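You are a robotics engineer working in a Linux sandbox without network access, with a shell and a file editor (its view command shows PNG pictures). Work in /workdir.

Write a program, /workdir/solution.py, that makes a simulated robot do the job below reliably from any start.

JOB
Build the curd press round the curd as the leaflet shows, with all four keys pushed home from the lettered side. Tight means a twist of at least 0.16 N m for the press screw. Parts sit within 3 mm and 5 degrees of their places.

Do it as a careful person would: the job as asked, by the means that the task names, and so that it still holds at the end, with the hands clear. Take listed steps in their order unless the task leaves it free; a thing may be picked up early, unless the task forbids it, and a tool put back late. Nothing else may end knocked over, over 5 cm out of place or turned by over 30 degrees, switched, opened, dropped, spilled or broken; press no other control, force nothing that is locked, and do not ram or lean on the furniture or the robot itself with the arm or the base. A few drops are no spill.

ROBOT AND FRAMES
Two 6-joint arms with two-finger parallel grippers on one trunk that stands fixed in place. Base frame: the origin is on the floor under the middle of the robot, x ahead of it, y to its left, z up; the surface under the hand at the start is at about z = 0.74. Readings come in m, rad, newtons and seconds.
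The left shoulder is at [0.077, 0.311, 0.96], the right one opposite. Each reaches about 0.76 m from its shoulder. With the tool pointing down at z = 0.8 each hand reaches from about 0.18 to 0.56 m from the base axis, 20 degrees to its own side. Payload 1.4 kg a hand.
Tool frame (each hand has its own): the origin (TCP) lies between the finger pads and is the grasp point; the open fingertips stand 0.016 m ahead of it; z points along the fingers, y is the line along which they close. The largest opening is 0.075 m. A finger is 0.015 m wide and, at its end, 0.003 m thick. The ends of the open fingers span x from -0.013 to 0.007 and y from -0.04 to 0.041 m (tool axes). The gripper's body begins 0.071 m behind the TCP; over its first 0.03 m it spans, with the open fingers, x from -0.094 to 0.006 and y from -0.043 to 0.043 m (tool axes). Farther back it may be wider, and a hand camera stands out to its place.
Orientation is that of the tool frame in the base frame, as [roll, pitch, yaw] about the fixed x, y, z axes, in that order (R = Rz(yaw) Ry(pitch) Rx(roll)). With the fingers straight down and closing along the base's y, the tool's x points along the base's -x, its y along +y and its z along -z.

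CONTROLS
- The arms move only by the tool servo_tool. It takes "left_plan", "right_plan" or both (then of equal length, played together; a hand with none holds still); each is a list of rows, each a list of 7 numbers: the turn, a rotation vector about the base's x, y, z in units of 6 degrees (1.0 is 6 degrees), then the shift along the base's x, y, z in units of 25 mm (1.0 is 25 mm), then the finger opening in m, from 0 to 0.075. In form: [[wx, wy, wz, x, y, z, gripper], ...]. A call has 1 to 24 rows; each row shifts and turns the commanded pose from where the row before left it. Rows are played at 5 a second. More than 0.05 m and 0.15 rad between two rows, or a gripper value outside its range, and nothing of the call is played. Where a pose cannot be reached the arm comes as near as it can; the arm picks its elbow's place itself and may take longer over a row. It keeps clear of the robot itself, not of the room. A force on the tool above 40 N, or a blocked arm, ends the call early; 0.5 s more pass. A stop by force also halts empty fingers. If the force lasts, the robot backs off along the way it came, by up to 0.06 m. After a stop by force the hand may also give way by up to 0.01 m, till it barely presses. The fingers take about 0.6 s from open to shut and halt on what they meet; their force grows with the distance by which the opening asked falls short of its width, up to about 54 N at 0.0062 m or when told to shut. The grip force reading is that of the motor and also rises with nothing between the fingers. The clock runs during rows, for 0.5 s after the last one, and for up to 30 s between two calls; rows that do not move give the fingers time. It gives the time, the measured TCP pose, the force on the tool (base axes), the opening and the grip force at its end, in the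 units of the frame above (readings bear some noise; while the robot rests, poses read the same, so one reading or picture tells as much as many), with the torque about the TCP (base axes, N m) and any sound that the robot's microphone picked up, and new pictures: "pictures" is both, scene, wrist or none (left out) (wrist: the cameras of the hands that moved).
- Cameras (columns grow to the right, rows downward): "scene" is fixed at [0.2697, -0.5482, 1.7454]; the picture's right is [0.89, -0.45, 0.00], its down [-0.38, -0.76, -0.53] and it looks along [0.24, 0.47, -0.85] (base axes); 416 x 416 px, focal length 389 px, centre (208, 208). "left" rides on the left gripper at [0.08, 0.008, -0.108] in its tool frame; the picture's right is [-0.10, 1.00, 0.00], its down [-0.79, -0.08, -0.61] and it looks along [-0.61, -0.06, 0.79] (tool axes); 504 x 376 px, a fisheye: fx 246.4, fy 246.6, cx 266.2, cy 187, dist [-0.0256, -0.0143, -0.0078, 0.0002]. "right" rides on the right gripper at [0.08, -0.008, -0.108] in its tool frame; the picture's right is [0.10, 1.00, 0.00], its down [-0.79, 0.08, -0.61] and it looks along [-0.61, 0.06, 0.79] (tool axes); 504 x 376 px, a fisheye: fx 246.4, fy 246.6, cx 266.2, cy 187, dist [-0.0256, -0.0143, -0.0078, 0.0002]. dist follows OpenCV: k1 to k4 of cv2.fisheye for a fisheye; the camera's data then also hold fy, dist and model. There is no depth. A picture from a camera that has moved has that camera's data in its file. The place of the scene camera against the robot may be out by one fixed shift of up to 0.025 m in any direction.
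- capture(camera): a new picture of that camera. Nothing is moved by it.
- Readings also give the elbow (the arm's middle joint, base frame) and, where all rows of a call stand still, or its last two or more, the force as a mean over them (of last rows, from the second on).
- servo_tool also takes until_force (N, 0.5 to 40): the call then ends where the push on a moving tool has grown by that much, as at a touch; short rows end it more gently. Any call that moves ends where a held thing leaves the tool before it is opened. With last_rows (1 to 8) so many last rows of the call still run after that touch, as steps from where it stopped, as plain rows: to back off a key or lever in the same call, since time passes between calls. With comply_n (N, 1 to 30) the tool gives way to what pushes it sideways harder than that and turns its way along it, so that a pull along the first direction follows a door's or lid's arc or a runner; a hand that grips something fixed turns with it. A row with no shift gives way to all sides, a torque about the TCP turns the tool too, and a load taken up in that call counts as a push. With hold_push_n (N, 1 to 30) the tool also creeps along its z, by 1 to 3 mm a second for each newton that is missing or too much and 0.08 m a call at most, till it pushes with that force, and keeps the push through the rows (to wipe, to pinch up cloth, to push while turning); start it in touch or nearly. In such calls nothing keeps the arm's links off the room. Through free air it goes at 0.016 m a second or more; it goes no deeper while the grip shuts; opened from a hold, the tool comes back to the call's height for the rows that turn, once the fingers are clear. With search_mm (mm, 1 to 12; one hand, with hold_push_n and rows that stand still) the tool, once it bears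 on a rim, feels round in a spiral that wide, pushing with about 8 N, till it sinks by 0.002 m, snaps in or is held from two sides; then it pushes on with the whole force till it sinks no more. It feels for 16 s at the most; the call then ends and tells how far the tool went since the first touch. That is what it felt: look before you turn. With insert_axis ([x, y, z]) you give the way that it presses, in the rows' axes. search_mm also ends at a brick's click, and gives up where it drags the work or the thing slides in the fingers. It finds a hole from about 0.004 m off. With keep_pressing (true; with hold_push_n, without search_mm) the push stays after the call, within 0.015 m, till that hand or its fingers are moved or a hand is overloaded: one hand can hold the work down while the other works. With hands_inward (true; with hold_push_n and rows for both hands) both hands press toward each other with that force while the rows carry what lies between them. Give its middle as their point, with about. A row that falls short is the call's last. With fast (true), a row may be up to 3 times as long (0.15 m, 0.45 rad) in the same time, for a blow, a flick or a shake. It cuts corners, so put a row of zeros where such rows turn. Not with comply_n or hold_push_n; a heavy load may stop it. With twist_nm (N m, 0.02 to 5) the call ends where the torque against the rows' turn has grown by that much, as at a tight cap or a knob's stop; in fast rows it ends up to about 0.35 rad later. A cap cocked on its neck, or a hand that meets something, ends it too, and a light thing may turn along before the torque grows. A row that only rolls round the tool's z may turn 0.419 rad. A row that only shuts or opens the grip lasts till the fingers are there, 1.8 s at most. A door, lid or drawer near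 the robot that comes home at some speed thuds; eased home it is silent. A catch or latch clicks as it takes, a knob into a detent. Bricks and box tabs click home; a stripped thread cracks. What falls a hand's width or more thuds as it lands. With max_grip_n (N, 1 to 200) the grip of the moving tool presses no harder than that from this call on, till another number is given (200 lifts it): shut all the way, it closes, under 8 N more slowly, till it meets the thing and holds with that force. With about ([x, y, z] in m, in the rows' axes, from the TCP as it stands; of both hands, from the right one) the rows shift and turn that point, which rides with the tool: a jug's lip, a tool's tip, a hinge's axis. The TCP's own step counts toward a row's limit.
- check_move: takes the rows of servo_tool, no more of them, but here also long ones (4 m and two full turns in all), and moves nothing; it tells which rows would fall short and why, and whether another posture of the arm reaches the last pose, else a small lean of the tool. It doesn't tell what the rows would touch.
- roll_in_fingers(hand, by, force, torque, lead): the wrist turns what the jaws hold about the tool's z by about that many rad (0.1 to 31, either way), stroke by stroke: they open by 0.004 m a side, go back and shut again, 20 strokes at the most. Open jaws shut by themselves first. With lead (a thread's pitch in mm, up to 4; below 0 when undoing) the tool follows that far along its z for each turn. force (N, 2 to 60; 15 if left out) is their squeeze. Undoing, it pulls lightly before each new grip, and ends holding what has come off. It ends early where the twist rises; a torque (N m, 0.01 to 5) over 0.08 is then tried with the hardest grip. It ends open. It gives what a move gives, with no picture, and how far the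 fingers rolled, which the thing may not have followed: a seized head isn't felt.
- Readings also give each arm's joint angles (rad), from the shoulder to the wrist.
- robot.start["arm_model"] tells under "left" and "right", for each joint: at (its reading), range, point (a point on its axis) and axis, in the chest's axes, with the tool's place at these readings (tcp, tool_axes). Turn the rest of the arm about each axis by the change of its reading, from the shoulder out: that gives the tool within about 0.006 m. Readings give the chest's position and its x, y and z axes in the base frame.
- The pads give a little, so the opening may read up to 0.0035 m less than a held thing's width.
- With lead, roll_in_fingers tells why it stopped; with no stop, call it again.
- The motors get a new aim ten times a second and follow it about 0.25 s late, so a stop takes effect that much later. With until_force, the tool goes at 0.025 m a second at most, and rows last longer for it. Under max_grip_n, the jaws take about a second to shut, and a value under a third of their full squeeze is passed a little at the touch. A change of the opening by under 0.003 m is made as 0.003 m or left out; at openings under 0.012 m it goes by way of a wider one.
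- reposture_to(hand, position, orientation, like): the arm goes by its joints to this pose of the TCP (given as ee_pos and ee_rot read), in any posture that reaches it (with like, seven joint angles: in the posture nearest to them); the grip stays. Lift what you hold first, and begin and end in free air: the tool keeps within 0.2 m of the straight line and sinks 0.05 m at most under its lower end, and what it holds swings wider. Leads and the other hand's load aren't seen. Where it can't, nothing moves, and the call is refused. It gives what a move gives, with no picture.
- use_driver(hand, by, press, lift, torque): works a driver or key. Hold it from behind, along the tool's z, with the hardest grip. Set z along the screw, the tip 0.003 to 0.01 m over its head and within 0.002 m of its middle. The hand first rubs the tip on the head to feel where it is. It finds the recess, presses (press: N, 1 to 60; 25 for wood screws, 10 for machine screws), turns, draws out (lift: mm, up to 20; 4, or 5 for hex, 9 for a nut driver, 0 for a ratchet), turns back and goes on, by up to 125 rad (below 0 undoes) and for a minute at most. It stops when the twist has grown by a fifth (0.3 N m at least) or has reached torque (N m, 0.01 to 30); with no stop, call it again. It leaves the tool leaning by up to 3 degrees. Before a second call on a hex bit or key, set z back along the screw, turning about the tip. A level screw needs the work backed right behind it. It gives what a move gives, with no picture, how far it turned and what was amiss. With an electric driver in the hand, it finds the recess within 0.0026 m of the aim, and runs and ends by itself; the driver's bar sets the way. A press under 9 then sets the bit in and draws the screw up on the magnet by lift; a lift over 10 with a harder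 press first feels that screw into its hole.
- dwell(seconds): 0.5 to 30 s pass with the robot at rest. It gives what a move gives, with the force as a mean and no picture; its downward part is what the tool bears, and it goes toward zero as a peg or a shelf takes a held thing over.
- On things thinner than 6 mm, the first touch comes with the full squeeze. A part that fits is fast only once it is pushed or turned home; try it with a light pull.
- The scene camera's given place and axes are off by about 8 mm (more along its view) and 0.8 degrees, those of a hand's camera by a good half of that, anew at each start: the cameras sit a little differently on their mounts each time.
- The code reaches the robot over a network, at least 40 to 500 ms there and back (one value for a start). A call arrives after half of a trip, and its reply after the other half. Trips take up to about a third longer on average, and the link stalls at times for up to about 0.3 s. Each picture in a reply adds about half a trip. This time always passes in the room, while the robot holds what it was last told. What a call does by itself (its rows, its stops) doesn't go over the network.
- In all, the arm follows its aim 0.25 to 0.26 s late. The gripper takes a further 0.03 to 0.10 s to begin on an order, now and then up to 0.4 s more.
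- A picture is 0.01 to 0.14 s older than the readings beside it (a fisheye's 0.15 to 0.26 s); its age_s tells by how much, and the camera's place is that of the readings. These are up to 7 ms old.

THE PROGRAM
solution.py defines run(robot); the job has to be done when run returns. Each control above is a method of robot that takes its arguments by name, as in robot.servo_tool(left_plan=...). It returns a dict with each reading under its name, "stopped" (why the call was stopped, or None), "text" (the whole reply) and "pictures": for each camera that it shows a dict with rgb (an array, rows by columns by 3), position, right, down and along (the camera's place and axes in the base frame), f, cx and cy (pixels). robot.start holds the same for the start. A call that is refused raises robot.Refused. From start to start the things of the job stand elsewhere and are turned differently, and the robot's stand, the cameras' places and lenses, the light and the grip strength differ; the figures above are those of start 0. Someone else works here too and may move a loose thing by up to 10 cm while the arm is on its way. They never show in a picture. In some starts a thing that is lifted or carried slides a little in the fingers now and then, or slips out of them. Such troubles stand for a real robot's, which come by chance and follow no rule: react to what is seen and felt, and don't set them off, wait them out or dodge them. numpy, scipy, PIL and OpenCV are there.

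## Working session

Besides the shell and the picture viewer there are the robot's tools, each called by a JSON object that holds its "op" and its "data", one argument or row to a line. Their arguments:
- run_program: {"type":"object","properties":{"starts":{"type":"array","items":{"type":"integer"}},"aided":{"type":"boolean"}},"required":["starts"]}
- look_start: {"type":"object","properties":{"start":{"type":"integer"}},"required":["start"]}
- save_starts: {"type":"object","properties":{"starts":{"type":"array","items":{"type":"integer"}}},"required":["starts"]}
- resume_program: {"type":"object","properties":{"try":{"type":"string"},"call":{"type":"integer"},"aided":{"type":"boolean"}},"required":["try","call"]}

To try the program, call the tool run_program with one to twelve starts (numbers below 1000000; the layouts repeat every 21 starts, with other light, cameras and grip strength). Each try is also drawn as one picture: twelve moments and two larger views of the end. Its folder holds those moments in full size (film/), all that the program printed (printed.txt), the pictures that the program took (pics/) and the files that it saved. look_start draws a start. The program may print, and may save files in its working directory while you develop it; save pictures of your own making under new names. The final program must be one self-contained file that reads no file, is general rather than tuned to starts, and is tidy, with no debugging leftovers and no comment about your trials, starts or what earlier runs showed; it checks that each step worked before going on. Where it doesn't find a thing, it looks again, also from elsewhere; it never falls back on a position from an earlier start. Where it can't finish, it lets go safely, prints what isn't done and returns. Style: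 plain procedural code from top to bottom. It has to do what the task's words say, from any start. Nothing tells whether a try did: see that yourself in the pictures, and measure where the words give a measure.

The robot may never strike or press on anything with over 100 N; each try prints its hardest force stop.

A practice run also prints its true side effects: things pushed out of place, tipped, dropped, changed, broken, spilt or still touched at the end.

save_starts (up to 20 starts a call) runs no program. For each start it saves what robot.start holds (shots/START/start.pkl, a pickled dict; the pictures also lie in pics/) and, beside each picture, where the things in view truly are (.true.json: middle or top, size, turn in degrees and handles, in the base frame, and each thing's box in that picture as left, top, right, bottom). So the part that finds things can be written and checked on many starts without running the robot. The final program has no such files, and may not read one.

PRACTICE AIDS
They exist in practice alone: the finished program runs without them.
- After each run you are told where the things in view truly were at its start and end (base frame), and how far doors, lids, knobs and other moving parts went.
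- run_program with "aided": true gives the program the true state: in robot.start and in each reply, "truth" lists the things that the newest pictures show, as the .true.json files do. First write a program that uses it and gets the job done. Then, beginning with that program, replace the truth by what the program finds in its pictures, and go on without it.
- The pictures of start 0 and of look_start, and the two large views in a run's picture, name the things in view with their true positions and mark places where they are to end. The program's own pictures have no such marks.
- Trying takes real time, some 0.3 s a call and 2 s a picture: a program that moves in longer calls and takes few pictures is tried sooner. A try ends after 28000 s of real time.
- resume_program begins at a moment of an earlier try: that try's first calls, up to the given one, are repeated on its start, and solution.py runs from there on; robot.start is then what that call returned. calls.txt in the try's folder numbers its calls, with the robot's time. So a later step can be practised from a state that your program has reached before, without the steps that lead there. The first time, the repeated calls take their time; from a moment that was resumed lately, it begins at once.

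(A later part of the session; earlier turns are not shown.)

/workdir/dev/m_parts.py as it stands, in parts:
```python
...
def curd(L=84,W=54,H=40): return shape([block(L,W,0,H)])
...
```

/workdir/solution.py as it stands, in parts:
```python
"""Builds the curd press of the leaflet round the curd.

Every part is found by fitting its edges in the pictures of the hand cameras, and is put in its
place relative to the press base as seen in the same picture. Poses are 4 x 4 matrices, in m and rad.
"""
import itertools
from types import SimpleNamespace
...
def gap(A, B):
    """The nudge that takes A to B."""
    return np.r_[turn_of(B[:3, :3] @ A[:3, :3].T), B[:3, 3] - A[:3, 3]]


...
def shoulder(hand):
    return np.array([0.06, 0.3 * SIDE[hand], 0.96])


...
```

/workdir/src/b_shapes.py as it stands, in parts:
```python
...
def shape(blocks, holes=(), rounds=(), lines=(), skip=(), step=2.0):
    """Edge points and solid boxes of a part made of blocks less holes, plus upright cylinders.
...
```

View /workdir/tmp/a.png

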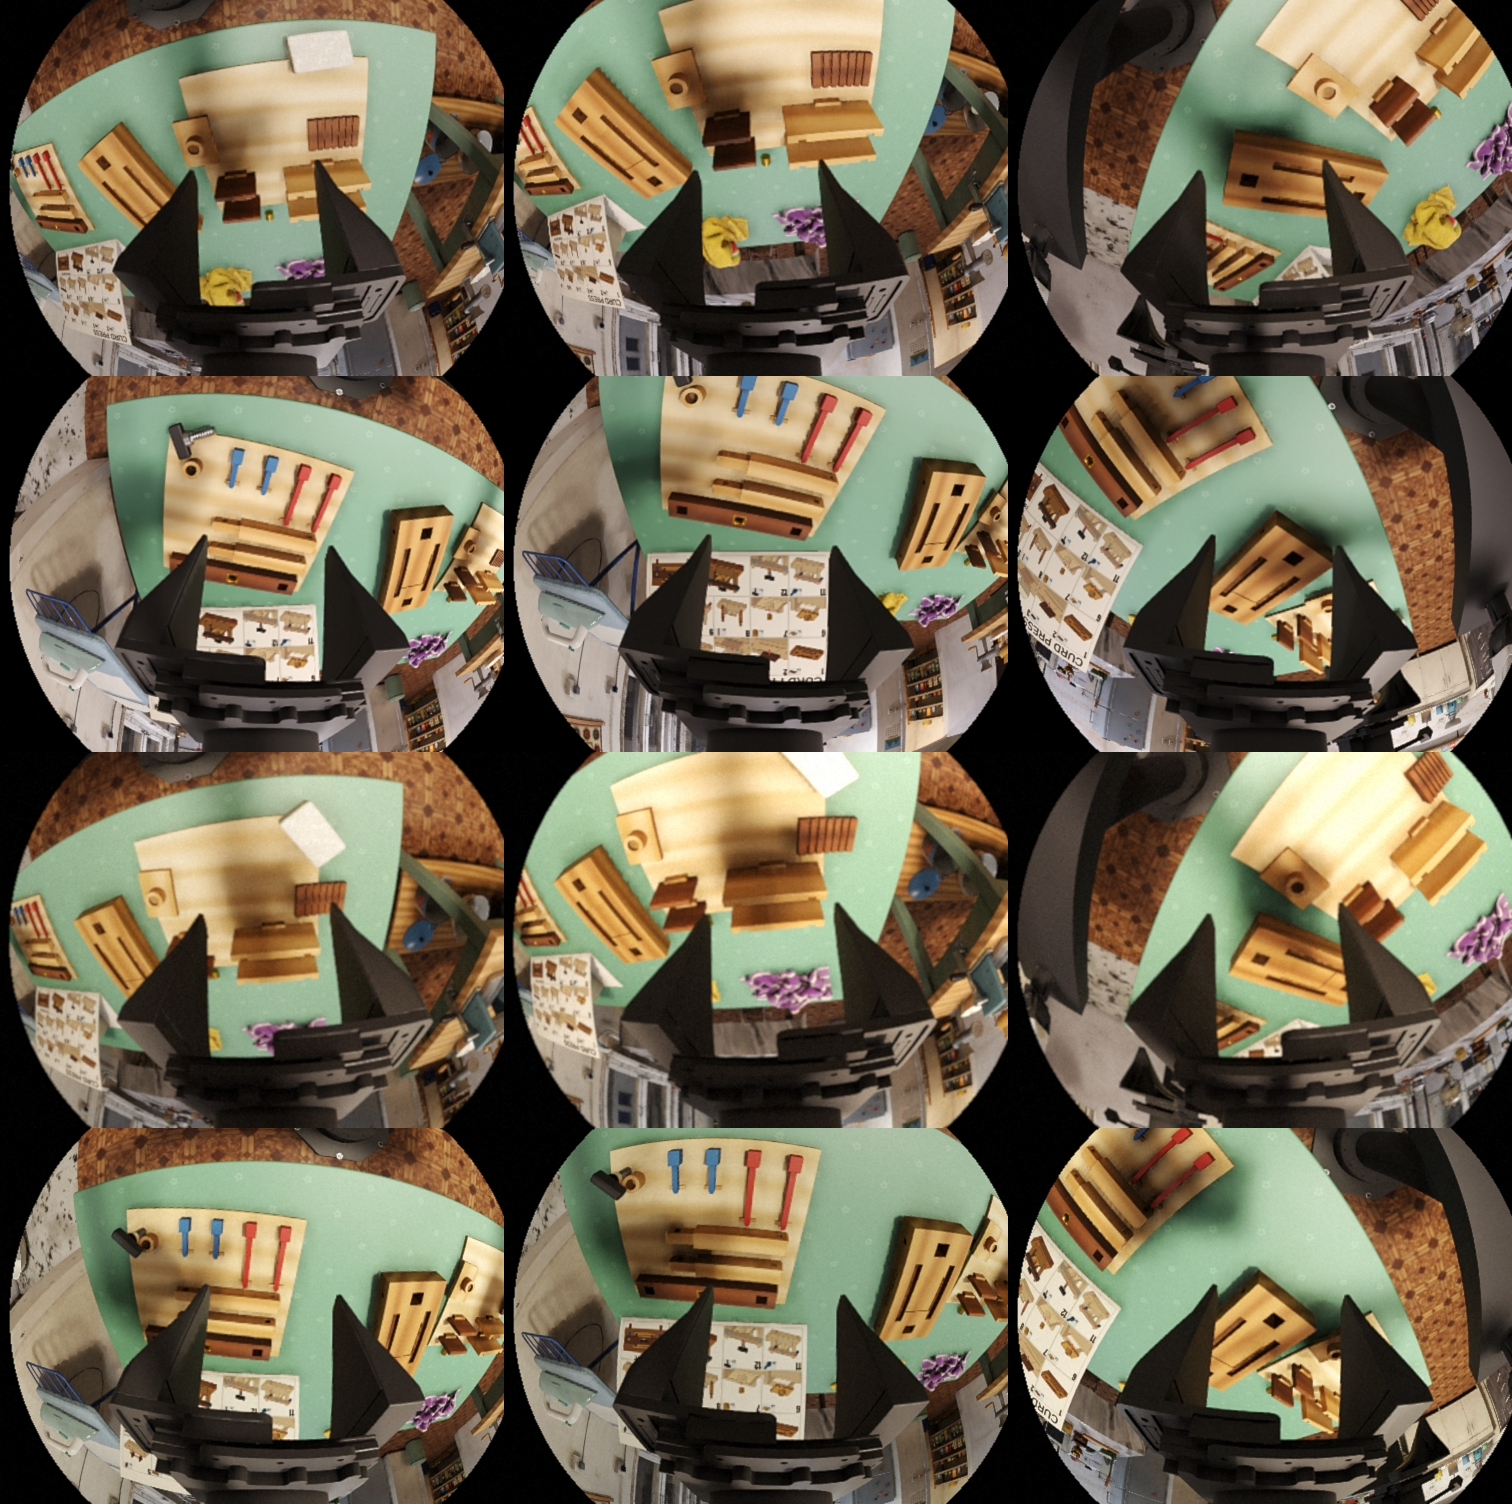

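```bash
cd /workdir && cat > src/a_geom.py <<'E'
"""Builds the curd press of the leaflet round the curd.

Every part is found by fitting its edges in the pictures of the hand cameras. One Kalman filter holds
the poses of the parts and the errors of the arms, so that each part is put in its place relative to
what it has to fit into. Poses are 4 x 4 matrices, in m and rad.
"""
import itertools
from types import SimpleNamespace

import cv2
import numpy as np
from scipy.spatial.transform import Rotation

cv2.setNumThreads(1)

MM = 0.001
DEG = np.pi / 180
TABLE = 0.74
TRAY = 0.75
HANDS = ("left", "right")
SIDE = {"left": 1, "right": -1}
BOTH = (-1, 1)
X, Y, Z = np.eye(3)
DOWN = np.diag([-1.0, 1.0, -1.0])

job = SimpleNamespace()


class Trouble(Exception):
    """A step that did not work."""


# ---------------------------------------------------------------- poses (one, or arrays of them)

def round_axis(axis, angle):
    R = np.zeros(np.shape(angle) + (3, 3))
    i, j = (axis + 1) % 3, (axis + 2) % 3
    R[..., axis, axis] = 1
    R[..., i, i] = R[..., j, j] = np.cos(angle)
    R[..., j, i] = np.sin(angle)
    R[..., i, j] = -R[..., j, i]
    return R


def rx(angle):
    return round_axis(0, angle)


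def ry(angle):
    return round_axis(1, angle)


def rz(angle):
    return round_axis(2, angle)


def turn(vector):
    return Rotation.from_rotvec(vector).as_matrix()


def turn_of(R):
    return Rotation.from_matrix(R).as_rotvec()


def frame(p=(0, 0, 0), R=np.eye(3)):
    T = np.zeros(np.broadcast_shapes(np.shape(p)[:-1], np.shape(R)[:-2]) + (4, 4))
    T[..., :3, :3], T[..., :3, 3], T[..., 3, 3] = R, p, 1
    return T


def inv(T):
    R = np.swapaxes(T[..., :3, :3], -1, -2)
    return frame(-(R @ T[..., :3, 3:])[..., 0], R)


def carry(T, points):
    points = np.asarray(points, float)
    return points @ np.swapaxes(T[..., :3, :3], -1, -2) + (T[..., :3, 3] if points.ndim == 1 else T[..., None, :3, 3])


def shifted(T, by):
    return frame(T[..., :3, 3] + by, T[..., :3, :3])


def nudged(T, six):
    """T turned about its own origin by the first three of six and shifted by the rest, in the outer axes."""
    return frame(T[..., :3, 3] + six[..., 3:], turn(six[..., :3]) @ T[..., :3, :3])


def gap(A, B):
    """The nudge that takes A to B."""
    return np.concatenate([turn_of(B[..., :3, :3] @ np.swapaxes(A[..., :3, :3], -1, -2)), B[..., :3, 3] - A[..., :3, 3]], -1)


def between(A, B, count):
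    return nudged(A, np.linspace(0, 1, count)[:, None] * gap(A, B))


def pivot(point, vector):
    """The motion that turns by a rotation vector about a point."""
    return frame(point, turn(vector)) @ frame(-np.asarray(point, float))


def yaw_of(T):
    return np.arctan2(T[1, 0], T[0, 0])


def wrap(angle, period=2 * np.pi):
    return (angle + period / 2) % period - period / 2


def norm(v):
    return np.linalg.norm(v, axis=-1)


def unit(v):
    return v / (norm(v)[..., None] + 1e-12)


def aim(yaw, lean=0.0, roll=0.0):
    """Tool orientation, from degrees: fingers down, leaning by lean toward the direction yaw, then rolled."""
    return rz(yaw * DEG) @ ry(-lean * DEG) @ rz(roll * DEG) @ DOWN


# ---------------------------------------------------------------- the arms' kinematics

JOINT_LOW = np.array([-2.58, -1.53, 0.24, -1.536, 0.035, -2.059])
JOINT_HIGH = np.array([3.01, 2.05, 3.05, 1.536, 3.107, 2.059])
JOINT_STIFFNESS = np.array([80, 80, 80, 10, 10, 10])
JOINT_STICKING = np.array([2, 7, 5, 4, 3, 3.5]) * 1e-3
UPPER_ARM = np.array([0, 0, 0.264])
FOREARM = np.array([0.245, 0, 0.06])
WRIST = 0.074
WRIST_TO_TCP = np.array([0.044, 0, 0.1663])


def chain(side, q):
    """The joints' axes and points on them, and the tool's pose, all from the shoulder."""
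    R = rz(-side * q[..., 0])
    p = 0.02 * R[..., 0]
    axes, points = [-side * R[..., 2]], [0 * p]
    for angle, link in ((q[..., 1], UPPER_ARM), (q[..., 2] - np.pi / 2, FOREARM), (q[..., 3] - np.pi / 2, -WRIST * Z)):
        axes.append(R[..., 1])
        points.append(p)
        R = R @ ry(angle)
        p = p + R @ link
    axes.append(side * R[..., 0])
    R = R @ rx(side * (q[..., 4] - np.pi / 2))
    axes.append(side * R[..., 2])
    R = R @ rz(side * q[..., 5]) @ DOWN
    return np.stack(axes, -2), np.stack(points + [p, p], -2), frame(p + R @ WRIST_TO_TCP, R)


def joints_for(side, T):
    """Joint angles for a tool pose given from the shoulder; NaN where the arm is too short."""
    w = T[..., :3, 3] - T[..., :3, :3] @ WRIST_TO_TCP
    heading = np.arctan2(w[..., 1], w[..., 0])
    M = rz(-heading) @ T[..., :3, :3] @ DOWN
    pitch = np.arctan2(M[..., 0, 2], M[..., 2, 2])
    x, z = np.hypot(w[..., 0], w[..., 1]) - 0.02 + WRIST * np.sin(pitch), w[..., 2] + WRIST * np.cos(pitch)
    a, b = norm(UPPER_ARM), norm(FOREARM)
    cosine = (x * x + z * z - a * a - b * b) / (2 * a * b)
    bend = np.arccos(np.where(np.abs(cosine) < 1, cosine, np.nan))
    lift = np.arctan2(x, z) - np.arctan2(b * np.sin(bend), a + b * cosine)
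    elbow = bend + np.arctan2(FOREARM[2], FOREARM[0])
    return np.stack([-side * heading, lift, elbow, pitch - lift - elbow + np.pi,
                     np.pi / 2 - side * np.arcsin(np.clip(M[..., 1, 2], -1, 1)), side * np.arctan2(M[..., 1, 0], M[..., 1, 1])], -1)


def leeway(q):
    """How far the nearest joint is from its limit, or the arm from being stretched; below 0 out of reach."""
    free = np.minimum(np.minimum(q - JOINT_LOW, JOINT_HIGH - q).min(-1), 0.5 * (q[..., 2] - 0.4))
    return np.nan_to_num(np.minimum(free, 1.25 - np.abs(q[..., 4] - np.pi / 2)), nan=-1.0)


def nominal_mount(side):
    along = unit(np.array([-0.61, -0.061 * side, 0.79]))
    right = np.array([-0.1 * side, 1, 0])
    right = unit(right - along * (right @ along))
    return frame([0.08, 0.008 * side, -0.108], np.column_stack([right, np.cross(along, right), along]))
E
cat > dev/exp2.py <<'E'

import os,pickle
def run(robot):
    last=robot.start;out=[dict(last)]
    sh={h:frame([.06,.3*SIDE[h],.96]) for h in HANDS}
    def rd(r,h): return frame(r[h+'_ee_pos'],Rotation.from_euler('xyz',r[h+'_ee_rot']).as_matrix())
    P=[(.36,.33,.99,0,5,0),(.50,.35,.98,5,25,0),(.60,.44,.94,15,42,-85),(.56,.14,.95,-20,38,80),(.44,.10,.98,-30,20,0),(.30,.16,.97,-30,0,-30)]
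    order={'left':[0,5,4,3,1,2,1],'right':[0,1,2,1,3,4,5]}
    order={'left':[0,5,4,3,1,2,0],'right':[0,1,2,0,3,4,5]}
    for k in range(7):
        D={}
        for h in HANDS:
            s=SIDE[h];x,y,z,yaw,lean,roll=P[order[h][k]]
            q1=joints_for(s,inv(sh[h])@frame([x,y*s,z],aim(yaw*s,lean,roll*s)));q0=joints_for(s,inv(sh[h])@rd(last,h))
            assert leeway(q1)>0,(h,k,q1)
            D[h]=(q0,q1)
        n=4
        while True:
            u=np.linspace(0,1,n+1);u=.5*u+.5*(1-np.cos(np.pi*u))/2
            R={}
            for h,(a,b) in D.items():
                T=chain(SIDE[h],a+u[:,None]*(b-a))[2];R[h]=gap(T[:-1],T[1:])
            if all(norm(r[:,:3]).max()<.148 and norm(r[:,3:]).max()<.045 for r in R.values()): break
            n+=1
        R={h:[[float(x) for x in np.r_[r[:3]/6/DEG,r[3:]/.025,.075]] for r in np.vstack([v,np.zeros((1,6))])] for h,v in R.items()}
        for i in range(0,n+1,24):
            last=robot.servo_tool(left_plan=R['left'][i:i+24],right_plan=R['right'][i:i+24],**({'pictures':'wrist'} if i+24>n else {}))
            if last['stopped']: print(k,last['stopped'])
        out.append(last)
    pickle.dump(out,open('survey.pkl','wb'))
E
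cat src/a_geom.py dev/exp2.py > solution.py
python3 - <<'E'
exec(open('/workdir/src/a_geom.py').read())
P=[(.36,.33,.99,0,5,0),(.50,.35,.98,5,25,0),(.60,.44,.94,15,42,-85),(.56,.14,.95,-20,38,80),(.44,.10,.98,-30,20,0),(.30,.16,.97,-30,0,-30)]
np.set_printoptions(precision=2,suppress=True)
for x,y,z,a,b,c in P:
    T=frame([x,y,z],aim(a,b,c));q=joints_for(1,shifted(T,-np.array([.06,.3,.96])));C=T@nominal_mount(1)
    print(q,leeway(q),C[:3,3],C[:3,2],abs(chain(1,q)[2]-shifted(T,-np.array([.06,.3,.96]))).max())
E
```

```text
[-0.09  0.2   1.55  1.3   1.56 -0.09] 0.234820038931981 [0.27 0.34 1.09] [ 0.68 -0.06 -0.73] 1.1102230246251565e-16
[-0.12  0.43  1.32  0.96  1.56 -0.03] 0.45971430153385356 [0.38 0.35 1.04] [ 0.89  0.02 -0.46] 1.1102230246251565e-16
[-0.15  0.55  1.51  0.35  1.64 -1.4 ] 0.5564620628807 [0.51 0.5  1.02] [ 0.66 -0.46 -0.59] 3.3306690738754696e-16
[0.2  0.47 1.54 0.47 1.48 1.28] 0.5691681063663205 [0.45 0.1  1.02] [ 0.78  0.34 -0.52] 2.220446049250313e-16
[ 0.48  0.46  1.25  1.08  1.56 -0.04] 0.4261218663393546 [0.35 0.16 1.05] [ 0.7  -0.47 -0.53] 1.6653345369377348e-16
[ 0.6   0.17  1.68  1.29  1.57 -0.45] 0.24454641879643724 [0.27 0.23 1.08] [ 0.25 -0.56 -0.79] 1.1102230246251565e-16
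```

{"op": "run_program", "data": {
  "starts": [0,1,2,3,4,5,6,7,8,9],
  "aided": true
}}

```text
start 0: the program ran to its end; ended at 26 s after 7 calls; force stops 0; side effects: none; picture: runs/008_start0/film.png
truly, at the start (base frame, m): press base middle [0.459, -0.004, 0.762], turned -20.0 degrees; drain plate middle [0.423, 0.424, 0.755], turned -87.0 degrees; curd block middle [0.325, 0.465, 0.77], turned 42.0 degrees; grooved board middle [0.546, 0.411, 0.787], turned -87.0 degrees; end board middle [0.554, 0.256, 0.781], turned -87.0 degrees; press upright middle [0.484, -0.261, 0.763], turned 99.0 degrees; grooved board middle [0.491, 0.408, 0.787], turned -87.0 degrees; end board middle [0.5, 0.253, 0.781], turned -87.0 degrees; press upright middle [0.433, -0.254, 0.763], turned 99.0 degrees; long key middle [0.368, -0.167, 0.758], turned -97.0 degrees; long key middle [0.362, -0.217, 0.758], turned -97.0 degrees; short key middle [0.333, -0.263, 0.758], turned -97.0 degrees; short key middle [0.327, -0.313, 0.758], turned -97.0 degrees; press follower middle [0.406, 0.301, 0.765], turned -87.0 degrees; thrust pad middle [0.352, 0.25, 0.759], turned -32.0 degrees; press beam middle [0.552, -0.352, 0.761], turned 68.0 degrees
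truly, at the end (base frame, m): press base middle [0.459, -0.004, 0.762], turned -20.0 degrees; drain plate middle [0.423, 0.424, 0.755], turned -87.0 degrees; curd block middle [0.325, 0.465, 0.77], turned 42.0 degrees; grooved board middle [0.546, 0.411, 0.787], turned -87.0 degrees; end board middle [0.554, 0.256, 0.781], turned -87.0 degrees; press upright middle [0.484, -0.261, 0.763], turned 99.0 degrees; grooved board middle [0.491, 0.408, 0.787], turned -87.0 degrees; end board middle [0.5, 0.253, 0.781], turned -87.0 degrees; press upright middle [0.433, -0.254, 0.763], turned 99.0 degrees; long key middle [0.368, -0.167, 0.758], turned -97.0 degrees; long key middle [0.362, -0.217, 0.758], turned -97.0 degrees; short key middle [0.333, -0.263, 0.758], turned -97.0 degrees; short key middle [0.327, -0.313, 0.758], turned -97.0 degrees; press follower middle [0.406, 0.301, 0.765], turned -87.0 degrees; thrust pad middle [0.352, 0.25, 0.759], turned -32.0 degrees; press beam middle [0.552, -0.352, 0.761], turned 68.0 degrees

start 1: the program ran to its end; ended at 23 s after 7 calls; force stops 0; side effects: none; picture: runs/008_start1/film.png
truly, at the start (base frame, m): press base middle [0.503, 0.082, 0.762], turned 44.0 degrees; drain plate middle [0.468, 0.47, 0.755], turned -90.0 degrees; curd block middle [0.345, 0.388, 0.77], turned 3.0 degrees; grooved board middle [0.59, 0.45, 0.787], turned -90.0 degrees; end board middle [0.59, 0.295, 0.781], turned -90.0 degrees; press upright middle [0.531, -0.231, 0.763], turned 89.0 degrees; grooved board middle [0.535, 0.45, 0.787], turned -90.0 degrees; end board middle [0.535, 0.295, 0.781], turned -90.0 degrees; press upright middle [0.48, -0.22, 0.763], turned 89.0 degrees; long key middle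 [0.425, -0.126, 0.758], turned -103.0 degrees; long key middle [0.414, -0.175, 0.758], turned -103.0 degrees; short key middle [0.38, -0.219, 0.758], turned -103.0 degrees; short key middle [0.369, -0.267, 0.758], turned -103.0 degrees; press follower middle [0.423, 0.271, 0.765], turned 3.0 degrees; thrust pad middle [0.642, 0.296, 0.749], turned 61.0 degrees; press beam middle [0.579, -0.279, 0.761], turned -103.0 degrees
truly, at the end (base frame, m): press base middle [0.503, 0.082, 0.762], turned 44.0 degrees; drain plate middle [0.468, 0.47, 0.755], turned -90.0 degrees; curd block middle [0.345, 0.388, 0.77], turned 3.0 degrees; grooved board middle [0.59, 0.45, 0.787], turned -90.0 degrees; end board middle [0.59, 0.295, 0.781], turned -90.0 degrees; press upright middle [0.531, -0.231, 0.763], turned 89.0 degrees; grooved board middle [0.535, 0.45, 0.787], turned -90.0 degrees; end board middle [0.535, 0.295, 0.781], turned -90.0 degrees; press upright middle [0.48, -0.22, 0.763], turned 89.0 degrees; long key middle [0.425, -0.126, 0.758], turned -103.0 degrees; long key middle [0.414, -0.175, 0.758], turned -103.0 degrees; short key middle [0.38, -0.219, 0.758], turned -103.0 degrees; short key middle [0.369, -0.267, 0.758], turned -103.0 degrees; press follower middle [0.423, 0.271, 0.765], turned 3.0 degrees; thrust pad middle [0.642, 0.296, 0.749], turned 61.0 degrees; press beam middle [0.579, -0.279, 0.761], turned -103.0 degrees

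start 2: the program ran to its end; ended at 23 s after 7 calls; force stops 0; side effects: none; picture: runs/008_start2/film.png
truly, at the start (base frame, m): press base middle [0.47, -0.054, 0.762], turned 27.0 degrees; drain plate middle [0.49, 0.343, 0.755], turned -95.0 degrees; curd block middle [0.366, 0.372, 0.77], turned 23.0 degrees; grooved board middle [0.61, 0.312, 0.787], turned -95.0 degrees; end board middle [0.596, 0.157, 0.781], turned -95.0 degrees; press upright middle [0.556, -0.371, 0.763], turned 98.0 degrees; grooved board middle [0.555, 0.317, 0.787], turned -95.0 degrees; end board middle [0.541, 0.162, 0.781], turned -95.0 degrees; press upright middle [0.504, -0.363, 0.763], turned 98.0 degrees; long key middle [0.443, -0.273, 0.758], turned -99.0 degrees; long key middle [0.435, -0.323, 0.758], turned -99.0 degrees; short key middle [0.404, -0.368, 0.758], turned -99.0 degrees; short key middle [0.396, -0.418, 0.758], turned -99.0 degrees; press follower middle [0.4, 0.127, 0.765], turned -25.0 degrees; thrust pad middle [0.634, 0.106, 0.749], turned 20.0 degrees; press beam middle [0.606, -0.416, 0.761], turned -99.0 degrees
truly, at the end (base frame, m): press base middle [0.47, -0.054, 0.762], turned 27.0 degrees; drain plate middle [0.49, 0.343, 0.755], turned -95.0 degrees; curd block middle [0.366, 0.372, 0.77], turned 23.0 degrees; grooved board middle [0.61, 0.312, 0.787], turned -95.0 degrees; end board middle [0.596, 0.157, 0.781], turned -95.0 degrees; press upright middle [0.556, -0.371, 0.763], turned 98.0 degrees; grooved board middle [0.555, 0.317, 0.787], turned -95.0 degrees; end board middle [0.541, 0.162, 0.781], turned -95.0 degrees; press upright middle [0.504, -0.363, 0.763], turned 98.0 degrees; long key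 middle [0.443, -0.273, 0.758], turned -99.0 degrees; long key middle [0.435, -0.323, 0.758], turned -99.0 degrees; short key middle [0.404, -0.368, 0.758], turned -99.0 degrees; short key middle [0.396, -0.418, 0.758], turned -99.0 degrees; press follower middle [0.4, 0.127, 0.765], turned -25.0 degrees; press beam middle [0.606, -0.416, 0.761], turned -99.0 degrees; press screw middle [0.507, -0.498, 0.762], turned 62.0 degrees

start 3: the program ran to its end; ended at 26 s after 7 calls; force stops 0; side effects: none; picture: runs/008_start3/film.png
truly, at the start (base frame, m): press base middle [0.533, 0.044, 0.762], turned 18.0 degrees; drain plate middle [0.468, 0.42, 0.755], turned -90.0 degrees; curd block middle [0.328, 0.397, 0.767], turned -85.0 degrees; grooved board middle [0.59, 0.4, 0.787], turned -90.0 degrees; end board middle [0.59, 0.245, 0.781], turned -90.0 degrees; press upright middle [0.551, -0.288, 0.763], turned 90.0 degrees; grooved board middle [0.535, 0.4, 0.787], turned -90.0 degrees; end board middle [0.535, 0.245, 0.781], turned -90.0 degrees; press upright middle [0.5, -0.282, 0.763], turned 90.0 degrees; long key middle [0.435, -0.194, 0.758], turned -97.0 degrees; long key middle [0.429, -0.243, 0.758], turned -97.0 degrees; short key middle [0.4, -0.29, 0.758], turned -97.0 degrees; short key middle [0.394, -0.34, 0.758], turned -97.0 degrees; press follower middle [0.451, 0.193, 0.765], turned 180.0 degrees; thrust pad middle [0.65, 0.291, 0.749], turned -91.0 degrees; press beam middle [0.603, -0.331, 0.761], turned -97.0 degrees
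truly, at the end (base frame, m): press base middle [0.533, 0.044, 0.762], turned 18.0 degrees; drain plate middle [0.468, 0.42, 0.755], turned -90.0 degrees; curd block middle [0.328, 0.397, 0.767], turned -85.0 degrees; grooved board middle [0.59, 0.4, 0.787], turned -90.0 degrees; end board middle [0.59, 0.245, 0.781], turned -90.0 degrees; press upright middle [0.551, -0.288, 0.763], turned 90.0 degrees; grooved board middle [0.535, 0.4, 0.787], turned -90.0 degrees; end board middle [0.535, 0.245, 0.781], turned -90.0 degrees; press upright middle [0.5, -0.282, 0.763], turned 90.0 degrees; long key middle [0.435, -0.194, 0.758], turned -97.0 degrees; long key middle [0.429, -0.243, 0.758], turned -97.0 degrees; short key middle [0.4, -0.29, 0.758], turned -97.0 degrees; short key middle [0.394, -0.34, 0.758], turned -97.0 degrees; press follower middle [0.451, 0.193, 0.765], turned 180.0 degrees; thrust pad middle [0.65, 0.291, 0.749], turned -91.0 degrees; press beam middle [0.603, -0.331, 0.761], turned -97.0 degrees

start 4: the program ran to its end; ended at 24 s after 7 calls; force stops 0; side effects: none; picture: runs/008_start4/film.png
truly, at the start (base frame, m): press base middle [0.512, -0.022, 0.762], turned -85.0 degrees; drain plate middle [0.469, 0.373, 0.755], turned 4.0 degrees; curd block middle [0.361, 0.361, 0.77], turned -95.0 degrees; grooved board middle [0.61, 0.352, 0.787], turned -89.0 degrees; end board middle [0.613, 0.197, 0.781], turned -89.0 degrees; press upright middle [0.546, -0.303, 0.763], turned 96.0 degrees; grooved board middle [0.555, 0.351, 0.787], turned -89.0 degrees; end board middle [0.558, 0.196, 0.781], turned -89.0 degrees; press upright middle [0.494, -0.301, 0.763], turned 96.0 degrees; long key middle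 [0.422, -0.219, 0.758], turned -92.0 degrees; long key middle [0.42, -0.269, 0.758], turned -92.0 degrees; short key middle [0.395, -0.318, 0.758], turned -92.0 degrees; short key middle [0.393, -0.368, 0.758], turned -92.0 degrees; press follower middle [0.492, 0.213, 0.765], turned -66.0 degrees; thrust pad middle [0.398, 0.168, 0.759], turned -49.0 degrees; press beam middle [0.601, -0.342, 0.761], turned -92.0 degrees
truly, at the end (base frame, m): press base middle [0.512, -0.022, 0.762], turned -85.0 degrees; drain plate middle [0.469, 0.373, 0.755], turned 4.0 degrees; curd block middle [0.361, 0.361, 0.77], turned -95.0 degrees; grooved board middle [0.61, 0.352, 0.787], turned -89.0 degrees; end board middle [0.613, 0.197, 0.781], turned -89.0 degrees; press upright middle [0.546, -0.303, 0.763], turned 96.0 degrees; grooved board middle [0.555, 0.351, 0.787], turned -89.0 degrees; end board middle [0.558, 0.196, 0.781], turned -89.0 degrees; press upright middle [0.494, -0.301, 0.763], turned 96.0 degrees; long key middle [0.422, -0.219, 0.758], turned -92.0 degrees; long key middle [0.42, -0.269, 0.758], turned -92.0 degrees; short key middle [0.395, -0.318, 0.758], turned -92.0 degrees; short key middle [0.393, -0.368, 0.758], turned -92.0 degrees; press follower middle [0.492, 0.213, 0.765], turned -66.0 degrees; thrust pad middle [0.398, 0.168, 0.759], turned -49.0 degrees; press beam middle [0.601, -0.342, 0.761], turned -92.0 degrees

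start 5: the program ran to its end; ended at 22 s after 7 calls; force stops 0; side effects: none; picture: runs/008_start5/film.png
truly, at the start (base frame, m): press base middle [0.508, -0.048, 0.762], turned 14.0 degrees; drain plate middle [0.477, 0.316, 0.755], turned 73.0 degrees; curd block middle [0.385, 0.333, 0.77], turned -93.0 degrees; grooved board middle [0.592, 0.303, 0.787], turned -93.0 degrees; end board middle [0.584, 0.148, 0.781], turned -93.0 degrees; press upright middle [0.521, -0.325, 0.763], turned 89.0 degrees; grooved board middle [0.537, 0.306, 0.787], turned -93.0 degrees; end board middle [0.529, 0.151, 0.781], turned -93.0 degrees; press upright middle [0.47, -0.317, 0.763], turned 89.0 degrees; long key middle [0.408, -0.227, 0.758], turned -99.0 degrees; long key middle [0.4, -0.276, 0.758], turned -99.0 degrees; short key middle [0.37, -0.322, 0.758], turned -99.0 degrees; short key middle [0.362, -0.372, 0.758], turned -99.0 degrees; press follower middle [0.465, 0.113, 0.765], turned 89.0 degrees; thrust pad middle [0.369, 0.15, 0.759], turned 73.0 degrees; press beam middle [0.601, -0.441, 0.757], turned 81.0 degrees
truly, at the end (base frame, m): press base middle [0.508, -0.048, 0.762], turned 14.0 degrees; drain plate middle [0.477, 0.316, 0.755], turned 73.0 degrees; curd block middle [0.385, 0.333, 0.77], turned -93.0 degrees; grooved board middle [0.592, 0.303, 0.787], turned -93.0 degrees; end board middle [0.584, 0.148, 0.781], turned -93.0 degrees; press upright middle [0.521, -0.325, 0.763], turned 89.0 degrees; grooved board middle [0.537, 0.306, 0.787], turned -93.0 degrees; end board middle [0.529, 0.151, 0.781], turned -93.0 degrees; press upright middle [0.47, -0.317, 0.763], turned 89.0 degrees; long key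 middle [0.408, -0.227, 0.758], turned -99.0 degrees; long key middle [0.4, -0.276, 0.758], turned -99.0 degrees; short key middle [0.37, -0.322, 0.758], turned -99.0 degrees; short key middle [0.362, -0.372, 0.758], turned -99.0 degrees; press follower middle [0.465, 0.113, 0.765], turned 89.0 degrees; thrust pad middle [0.369, 0.15, 0.759], turned 73.0 degrees; press beam middle [0.601, -0.441, 0.757], turned 81.0 degrees

start 6: the program ran to its end; ended at 25 s after 7 calls; force stops 0; side effects: none; picture: runs/008_start6/film.png
truly, at the start (base frame, m): press base middle [0.572, -0.02, 0.762], turned 7.0 degrees; drain plate middle [0.481, 0.382, 0.755], turned 85.0 degrees; curd block middle [0.365, 0.367, 0.77], turned -144.0 degrees; grooved board middle [0.59, 0.3, 0.787], turned -90.0 degrees; end board middle [0.59, 0.145, 0.781], turned -90.0 degrees; press upright middle [0.551, -0.371, 0.763], turned 93.0 degrees; grooved board middle [0.535, 0.3, 0.787], turned -90.0 degrees; end board middle [0.535, 0.145, 0.781], turned -90.0 degrees; press upright middle [0.499, -0.366, 0.763], turned 93.0 degrees; long key middle [0.432, -0.28, 0.758], turned -96.0 degrees; long key middle [0.427, -0.329, 0.758], turned -96.0 degrees; short key middle [0.399, -0.377, 0.758], turned -96.0 degrees; short key middle [0.394, -0.427, 0.758], turned -96.0 degrees; press follower middle [0.438, 0.113, 0.765], turned -7.0 degrees; press beam middle [0.604, -0.413, 0.761], turned -96.0 degrees; press screw middle [0.38, -0.504, 0.782], turned 44.0 degrees
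truly, at the end (base frame, m): press base middle [0.572, -0.02, 0.762], turned 7.0 degrees; drain plate middle [0.481, 0.382, 0.755], turned 85.0 degrees; curd block middle [0.365, 0.367, 0.77], turned -144.0 degrees; grooved board middle [0.59, 0.3, 0.787], turned -90.0 degrees; end board middle [0.59, 0.145, 0.781], turned -90.0 degrees; press upright middle [0.551, -0.371, 0.763], turned 93.0 degrees; grooved board middle [0.535, 0.3, 0.787], turned -90.0 degrees; end board middle [0.535, 0.145, 0.781], turned -90.0 degrees; press upright middle [0.499, -0.366, 0.763], turned 93.0 degrees; long key middle [0.432, -0.28, 0.758], turned -96.0 degrees; long key middle [0.427, -0.329, 0.758], turned -96.0 degrees; short key middle [0.399, -0.377, 0.758], turned -96.0 degrees; short key middle [0.394, -0.427, 0.758], turned -96.0 degrees; press follower middle [0.438, 0.113, 0.765], turned -7.0 degrees; press beam middle [0.604, -0.413, 0.761], turned -96.0 degrees; press screw middle [0.38, -0.504, 0.782], turned 44.0 degrees

start 7: the program ran to its end; ended at 23 s after 7 calls; force stops 0; side effects: none; picture: runs/008_start7/film.png
truly, at the start (base frame, m): press base middle [0.428, 0.044, 0.762], turned 32.0 degrees; drain plate middle [0.407, 0.459, 0.755], turned 25.0 degrees; curd block middle [0.303, 0.488, 0.77], turned 70.0 degrees; grooved board middle [0.542, 0.41, 0.787], turned -92.0 degrees; end board middle [0.536, 0.255, 0.781], turned -92.0 degrees; press upright middle [0.47, -0.233, 0.763], turned 101.0 degrees; grooved board middle [0.487, 0.412, 0.787], turned -92.0 degrees; end board middle [0.481, 0.257, 0.781], turned -92.0 degrees; press upright middle [0.418, -0.231, 0.763], turned 101.0 degrees; long key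 middle [0.347, -0.149, 0.758], turned -92.0 degrees; long key middle [0.345, -0.199, 0.758], turned -92.0 degrees; short key middle [0.319, -0.248, 0.758], turned -92.0 degrees; short key middle [0.317, -0.298, 0.758], turned -92.0 degrees; press follower middle [0.409, 0.263, 0.765], turned 164.0 degrees; thrust pad middle [0.582, 0.304, 0.749], turned 137.0 degrees; press beam middle [0.526, -0.272, 0.761], turned -92.0 degrees
truly, at the end (base frame, m): press base middle [0.428, 0.044, 0.762], turned 32.0 degrees; drain plate middle [0.407, 0.459, 0.755], turned 25.0 degrees; curd block middle [0.303, 0.488, 0.77], turned 70.0 degrees; grooved board middle [0.542, 0.41, 0.787], turned -92.0 degrees; end board middle [0.536, 0.255, 0.781], turned -92.0 degrees; press upright middle [0.47, -0.233, 0.763], turned 101.0 degrees; grooved board middle [0.487, 0.412, 0.787], turned -92.0 degrees; end board middle [0.481, 0.257, 0.781], turned -92.0 degrees; press upright middle [0.418, -0.231, 0.763], turned 101.0 degrees; long key middle [0.347, -0.149, 0.758], turned -92.0 degrees; long key middle [0.345, -0.199, 0.758], turned -92.0 degrees; short key middle [0.319, -0.248, 0.758], turned -92.0 degrees; short key middle [0.317, -0.298, 0.758], turned -92.0 degrees; press follower middle [0.409, 0.263, 0.765], turned 164.0 degrees; thrust pad middle [0.582, 0.304, 0.749], turned 137.0 degrees; press beam middle [0.526, -0.272, 0.761], turned -92.0 degrees

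start 8: the program ran to its end; ended at 26 s after 7 calls; force stops 0; side effects: none; picture: runs/008_start8/film.png
truly, at the start (base frame, m): press base middle [0.451, -0.022, 0.762], turned -91.0 degrees; drain plate middle [0.416, 0.372, 0.755], turned -87.0 degrees; curd block middle [0.297, 0.418, 0.77], turned -75.0 degrees; grooved board middle [0.539, 0.359, 0.787], turned -87.0 degrees; end board middle [0.547, 0.204, 0.781], turned -87.0 degrees; press upright middle [0.504, -0.299, 0.763], turned 100.0 degrees; grooved board middle [0.484, 0.356, 0.787], turned -87.0 degrees; end board middle [0.492, 0.201, 0.781], turned -87.0 degrees; press upright middle [0.452, -0.3, 0.763], turned 100.0 degrees; long key middle [0.375, -0.223, 0.758], turned -89.0 degrees; long key middle [0.376, -0.273, 0.758], turned -89.0 degrees; short key middle [0.354, -0.324, 0.758], turned -89.0 degrees; short key middle [0.356, -0.374, 0.758], turned -89.0 degrees; press follower middle [0.423, 0.247, 0.765], turned -87.0 degrees; thrust pad middle [0.368, 0.202, 0.759], turned -3.0 degrees; press beam middle [0.562, -0.333, 0.761], turned -89.0 degrees
truly, at the end (base frame, m): press base middle [0.451, -0.022, 0.762], turned -91.0 degrees; drain plate middle [0.416, 0.372, 0.755], turned -87.0 degrees; curd block middle [0.297, 0.418, 0.77], turned -75.0 degrees; grooved board middle [0.539, 0.359, 0.787], turned -87.0 degrees; end board middle [0.547, 0.204, 0.781], turned -87.0 degrees; press upright middle [0.504, -0.299, 0.763], turned 100.0 degrees; grooved board middle [0.484, 0.356, 0.787], turned -87.0 degrees; end board middle [0.492, 0.201, 0.781], turned -87.0 degrees; press upright middle [0.452, -0.3, 0.763], turned 100.0 degrees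; long key middle [0.375, -0.223, 0.758], turned -89.0 degrees; long key middle [0.376, -0.273, 0.758], turned -89.0 degrees; short key middle [0.354, -0.324, 0.758], turned -89.0 degrees; short key middle [0.356, -0.374, 0.758], turned -89.0 degrees; press follower middle [0.423, 0.247, 0.765], turned -87.0 degrees; thrust pad middle [0.368, 0.202, 0.759], turned -3.0 degrees; press beam middle [0.562, -0.333, 0.761], turned -89.0 degrees

start 9: the program ran to its end; ended at 23 s after 7 calls; force stops 0; side effects: none; picture: runs/008_start9/film.png
truly, at the start (base frame, m): press base middle [0.445, -0.009, 0.762], turned -11.0 degrees; drain plate middle [0.472, 0.41, 0.755], turned -114.0 degrees; curd block middle [0.344, 0.376, 0.77], turned -36.0 degrees; grooved board middle [0.59, 0.35, 0.787], turned -90.0 degrees; end board middle [0.59, 0.195, 0.781], turned -90.0 degrees; press upright middle [0.526, -0.317, 0.763], turned 101.0 degrees; grooved board middle [0.535, 0.35, 0.787], turned -90.0 degrees; end board middle [0.535, 0.195, 0.781], turned -90.0 degrees; press upright middle [0.474, -0.314, 0.763], turned 101.0 degrees; long key middle [0.404, -0.232, 0.758], turned -93.0 degrees; long key middle [0.401, -0.281, 0.758], turned -93.0 degrees; short key middle [0.376, -0.33, 0.758], turned -93.0 degrees; short key middle [0.373, -0.38, 0.758], turned -93.0 degrees; press follower middle [0.415, 0.239, 0.765], turned 79.0 degrees; thrust pad middle [0.505, 0.328, 0.759], turned -175.0 degrees; press beam middle [0.604, -0.444, 0.761], turned -96.0 degrees
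truly, at the end (base frame, m): press base middle [0.445, -0.009, 0.762], turned -11.0 degrees; drain plate middle [0.472, 0.41, 0.755], turned -114.0 degrees; curd block middle [0.344, 0.376, 0.77], turned -36.0 degrees; grooved board middle [0.59, 0.35, 0.787], turned -90.0 degrees; end board middle [0.59, 0.195, 0.781], turned -90.0 degrees; press upright middle [0.526, -0.317, 0.763], turned 101.0 degrees; grooved board middle [0.535, 0.35, 0.787], turned -90.0 degrees; end board middle [0.535, 0.195, 0.781], turned -90.0 degrees; press upright middle [0.474, -0.314, 0.763], turned 101.0 degrees; long key middle [0.404, -0.232, 0.758], turned -93.0 degrees; long key middle [0.401, -0.281, 0.758], turned -93.0 degrees; short key middle [0.376, -0.33, 0.758], turned -93.0 degrees; short key middle [0.373, -0.38, 0.758], turned -93.0 degrees; press follower middle [0.415, 0.239, 0.765], turned 79.0 degrees; thrust pad middle [0.505, 0.328, 0.759], turned -175.0 degrees; press beam middle [0.604, -0.444, 0.761], turned -96.0 degrees
```

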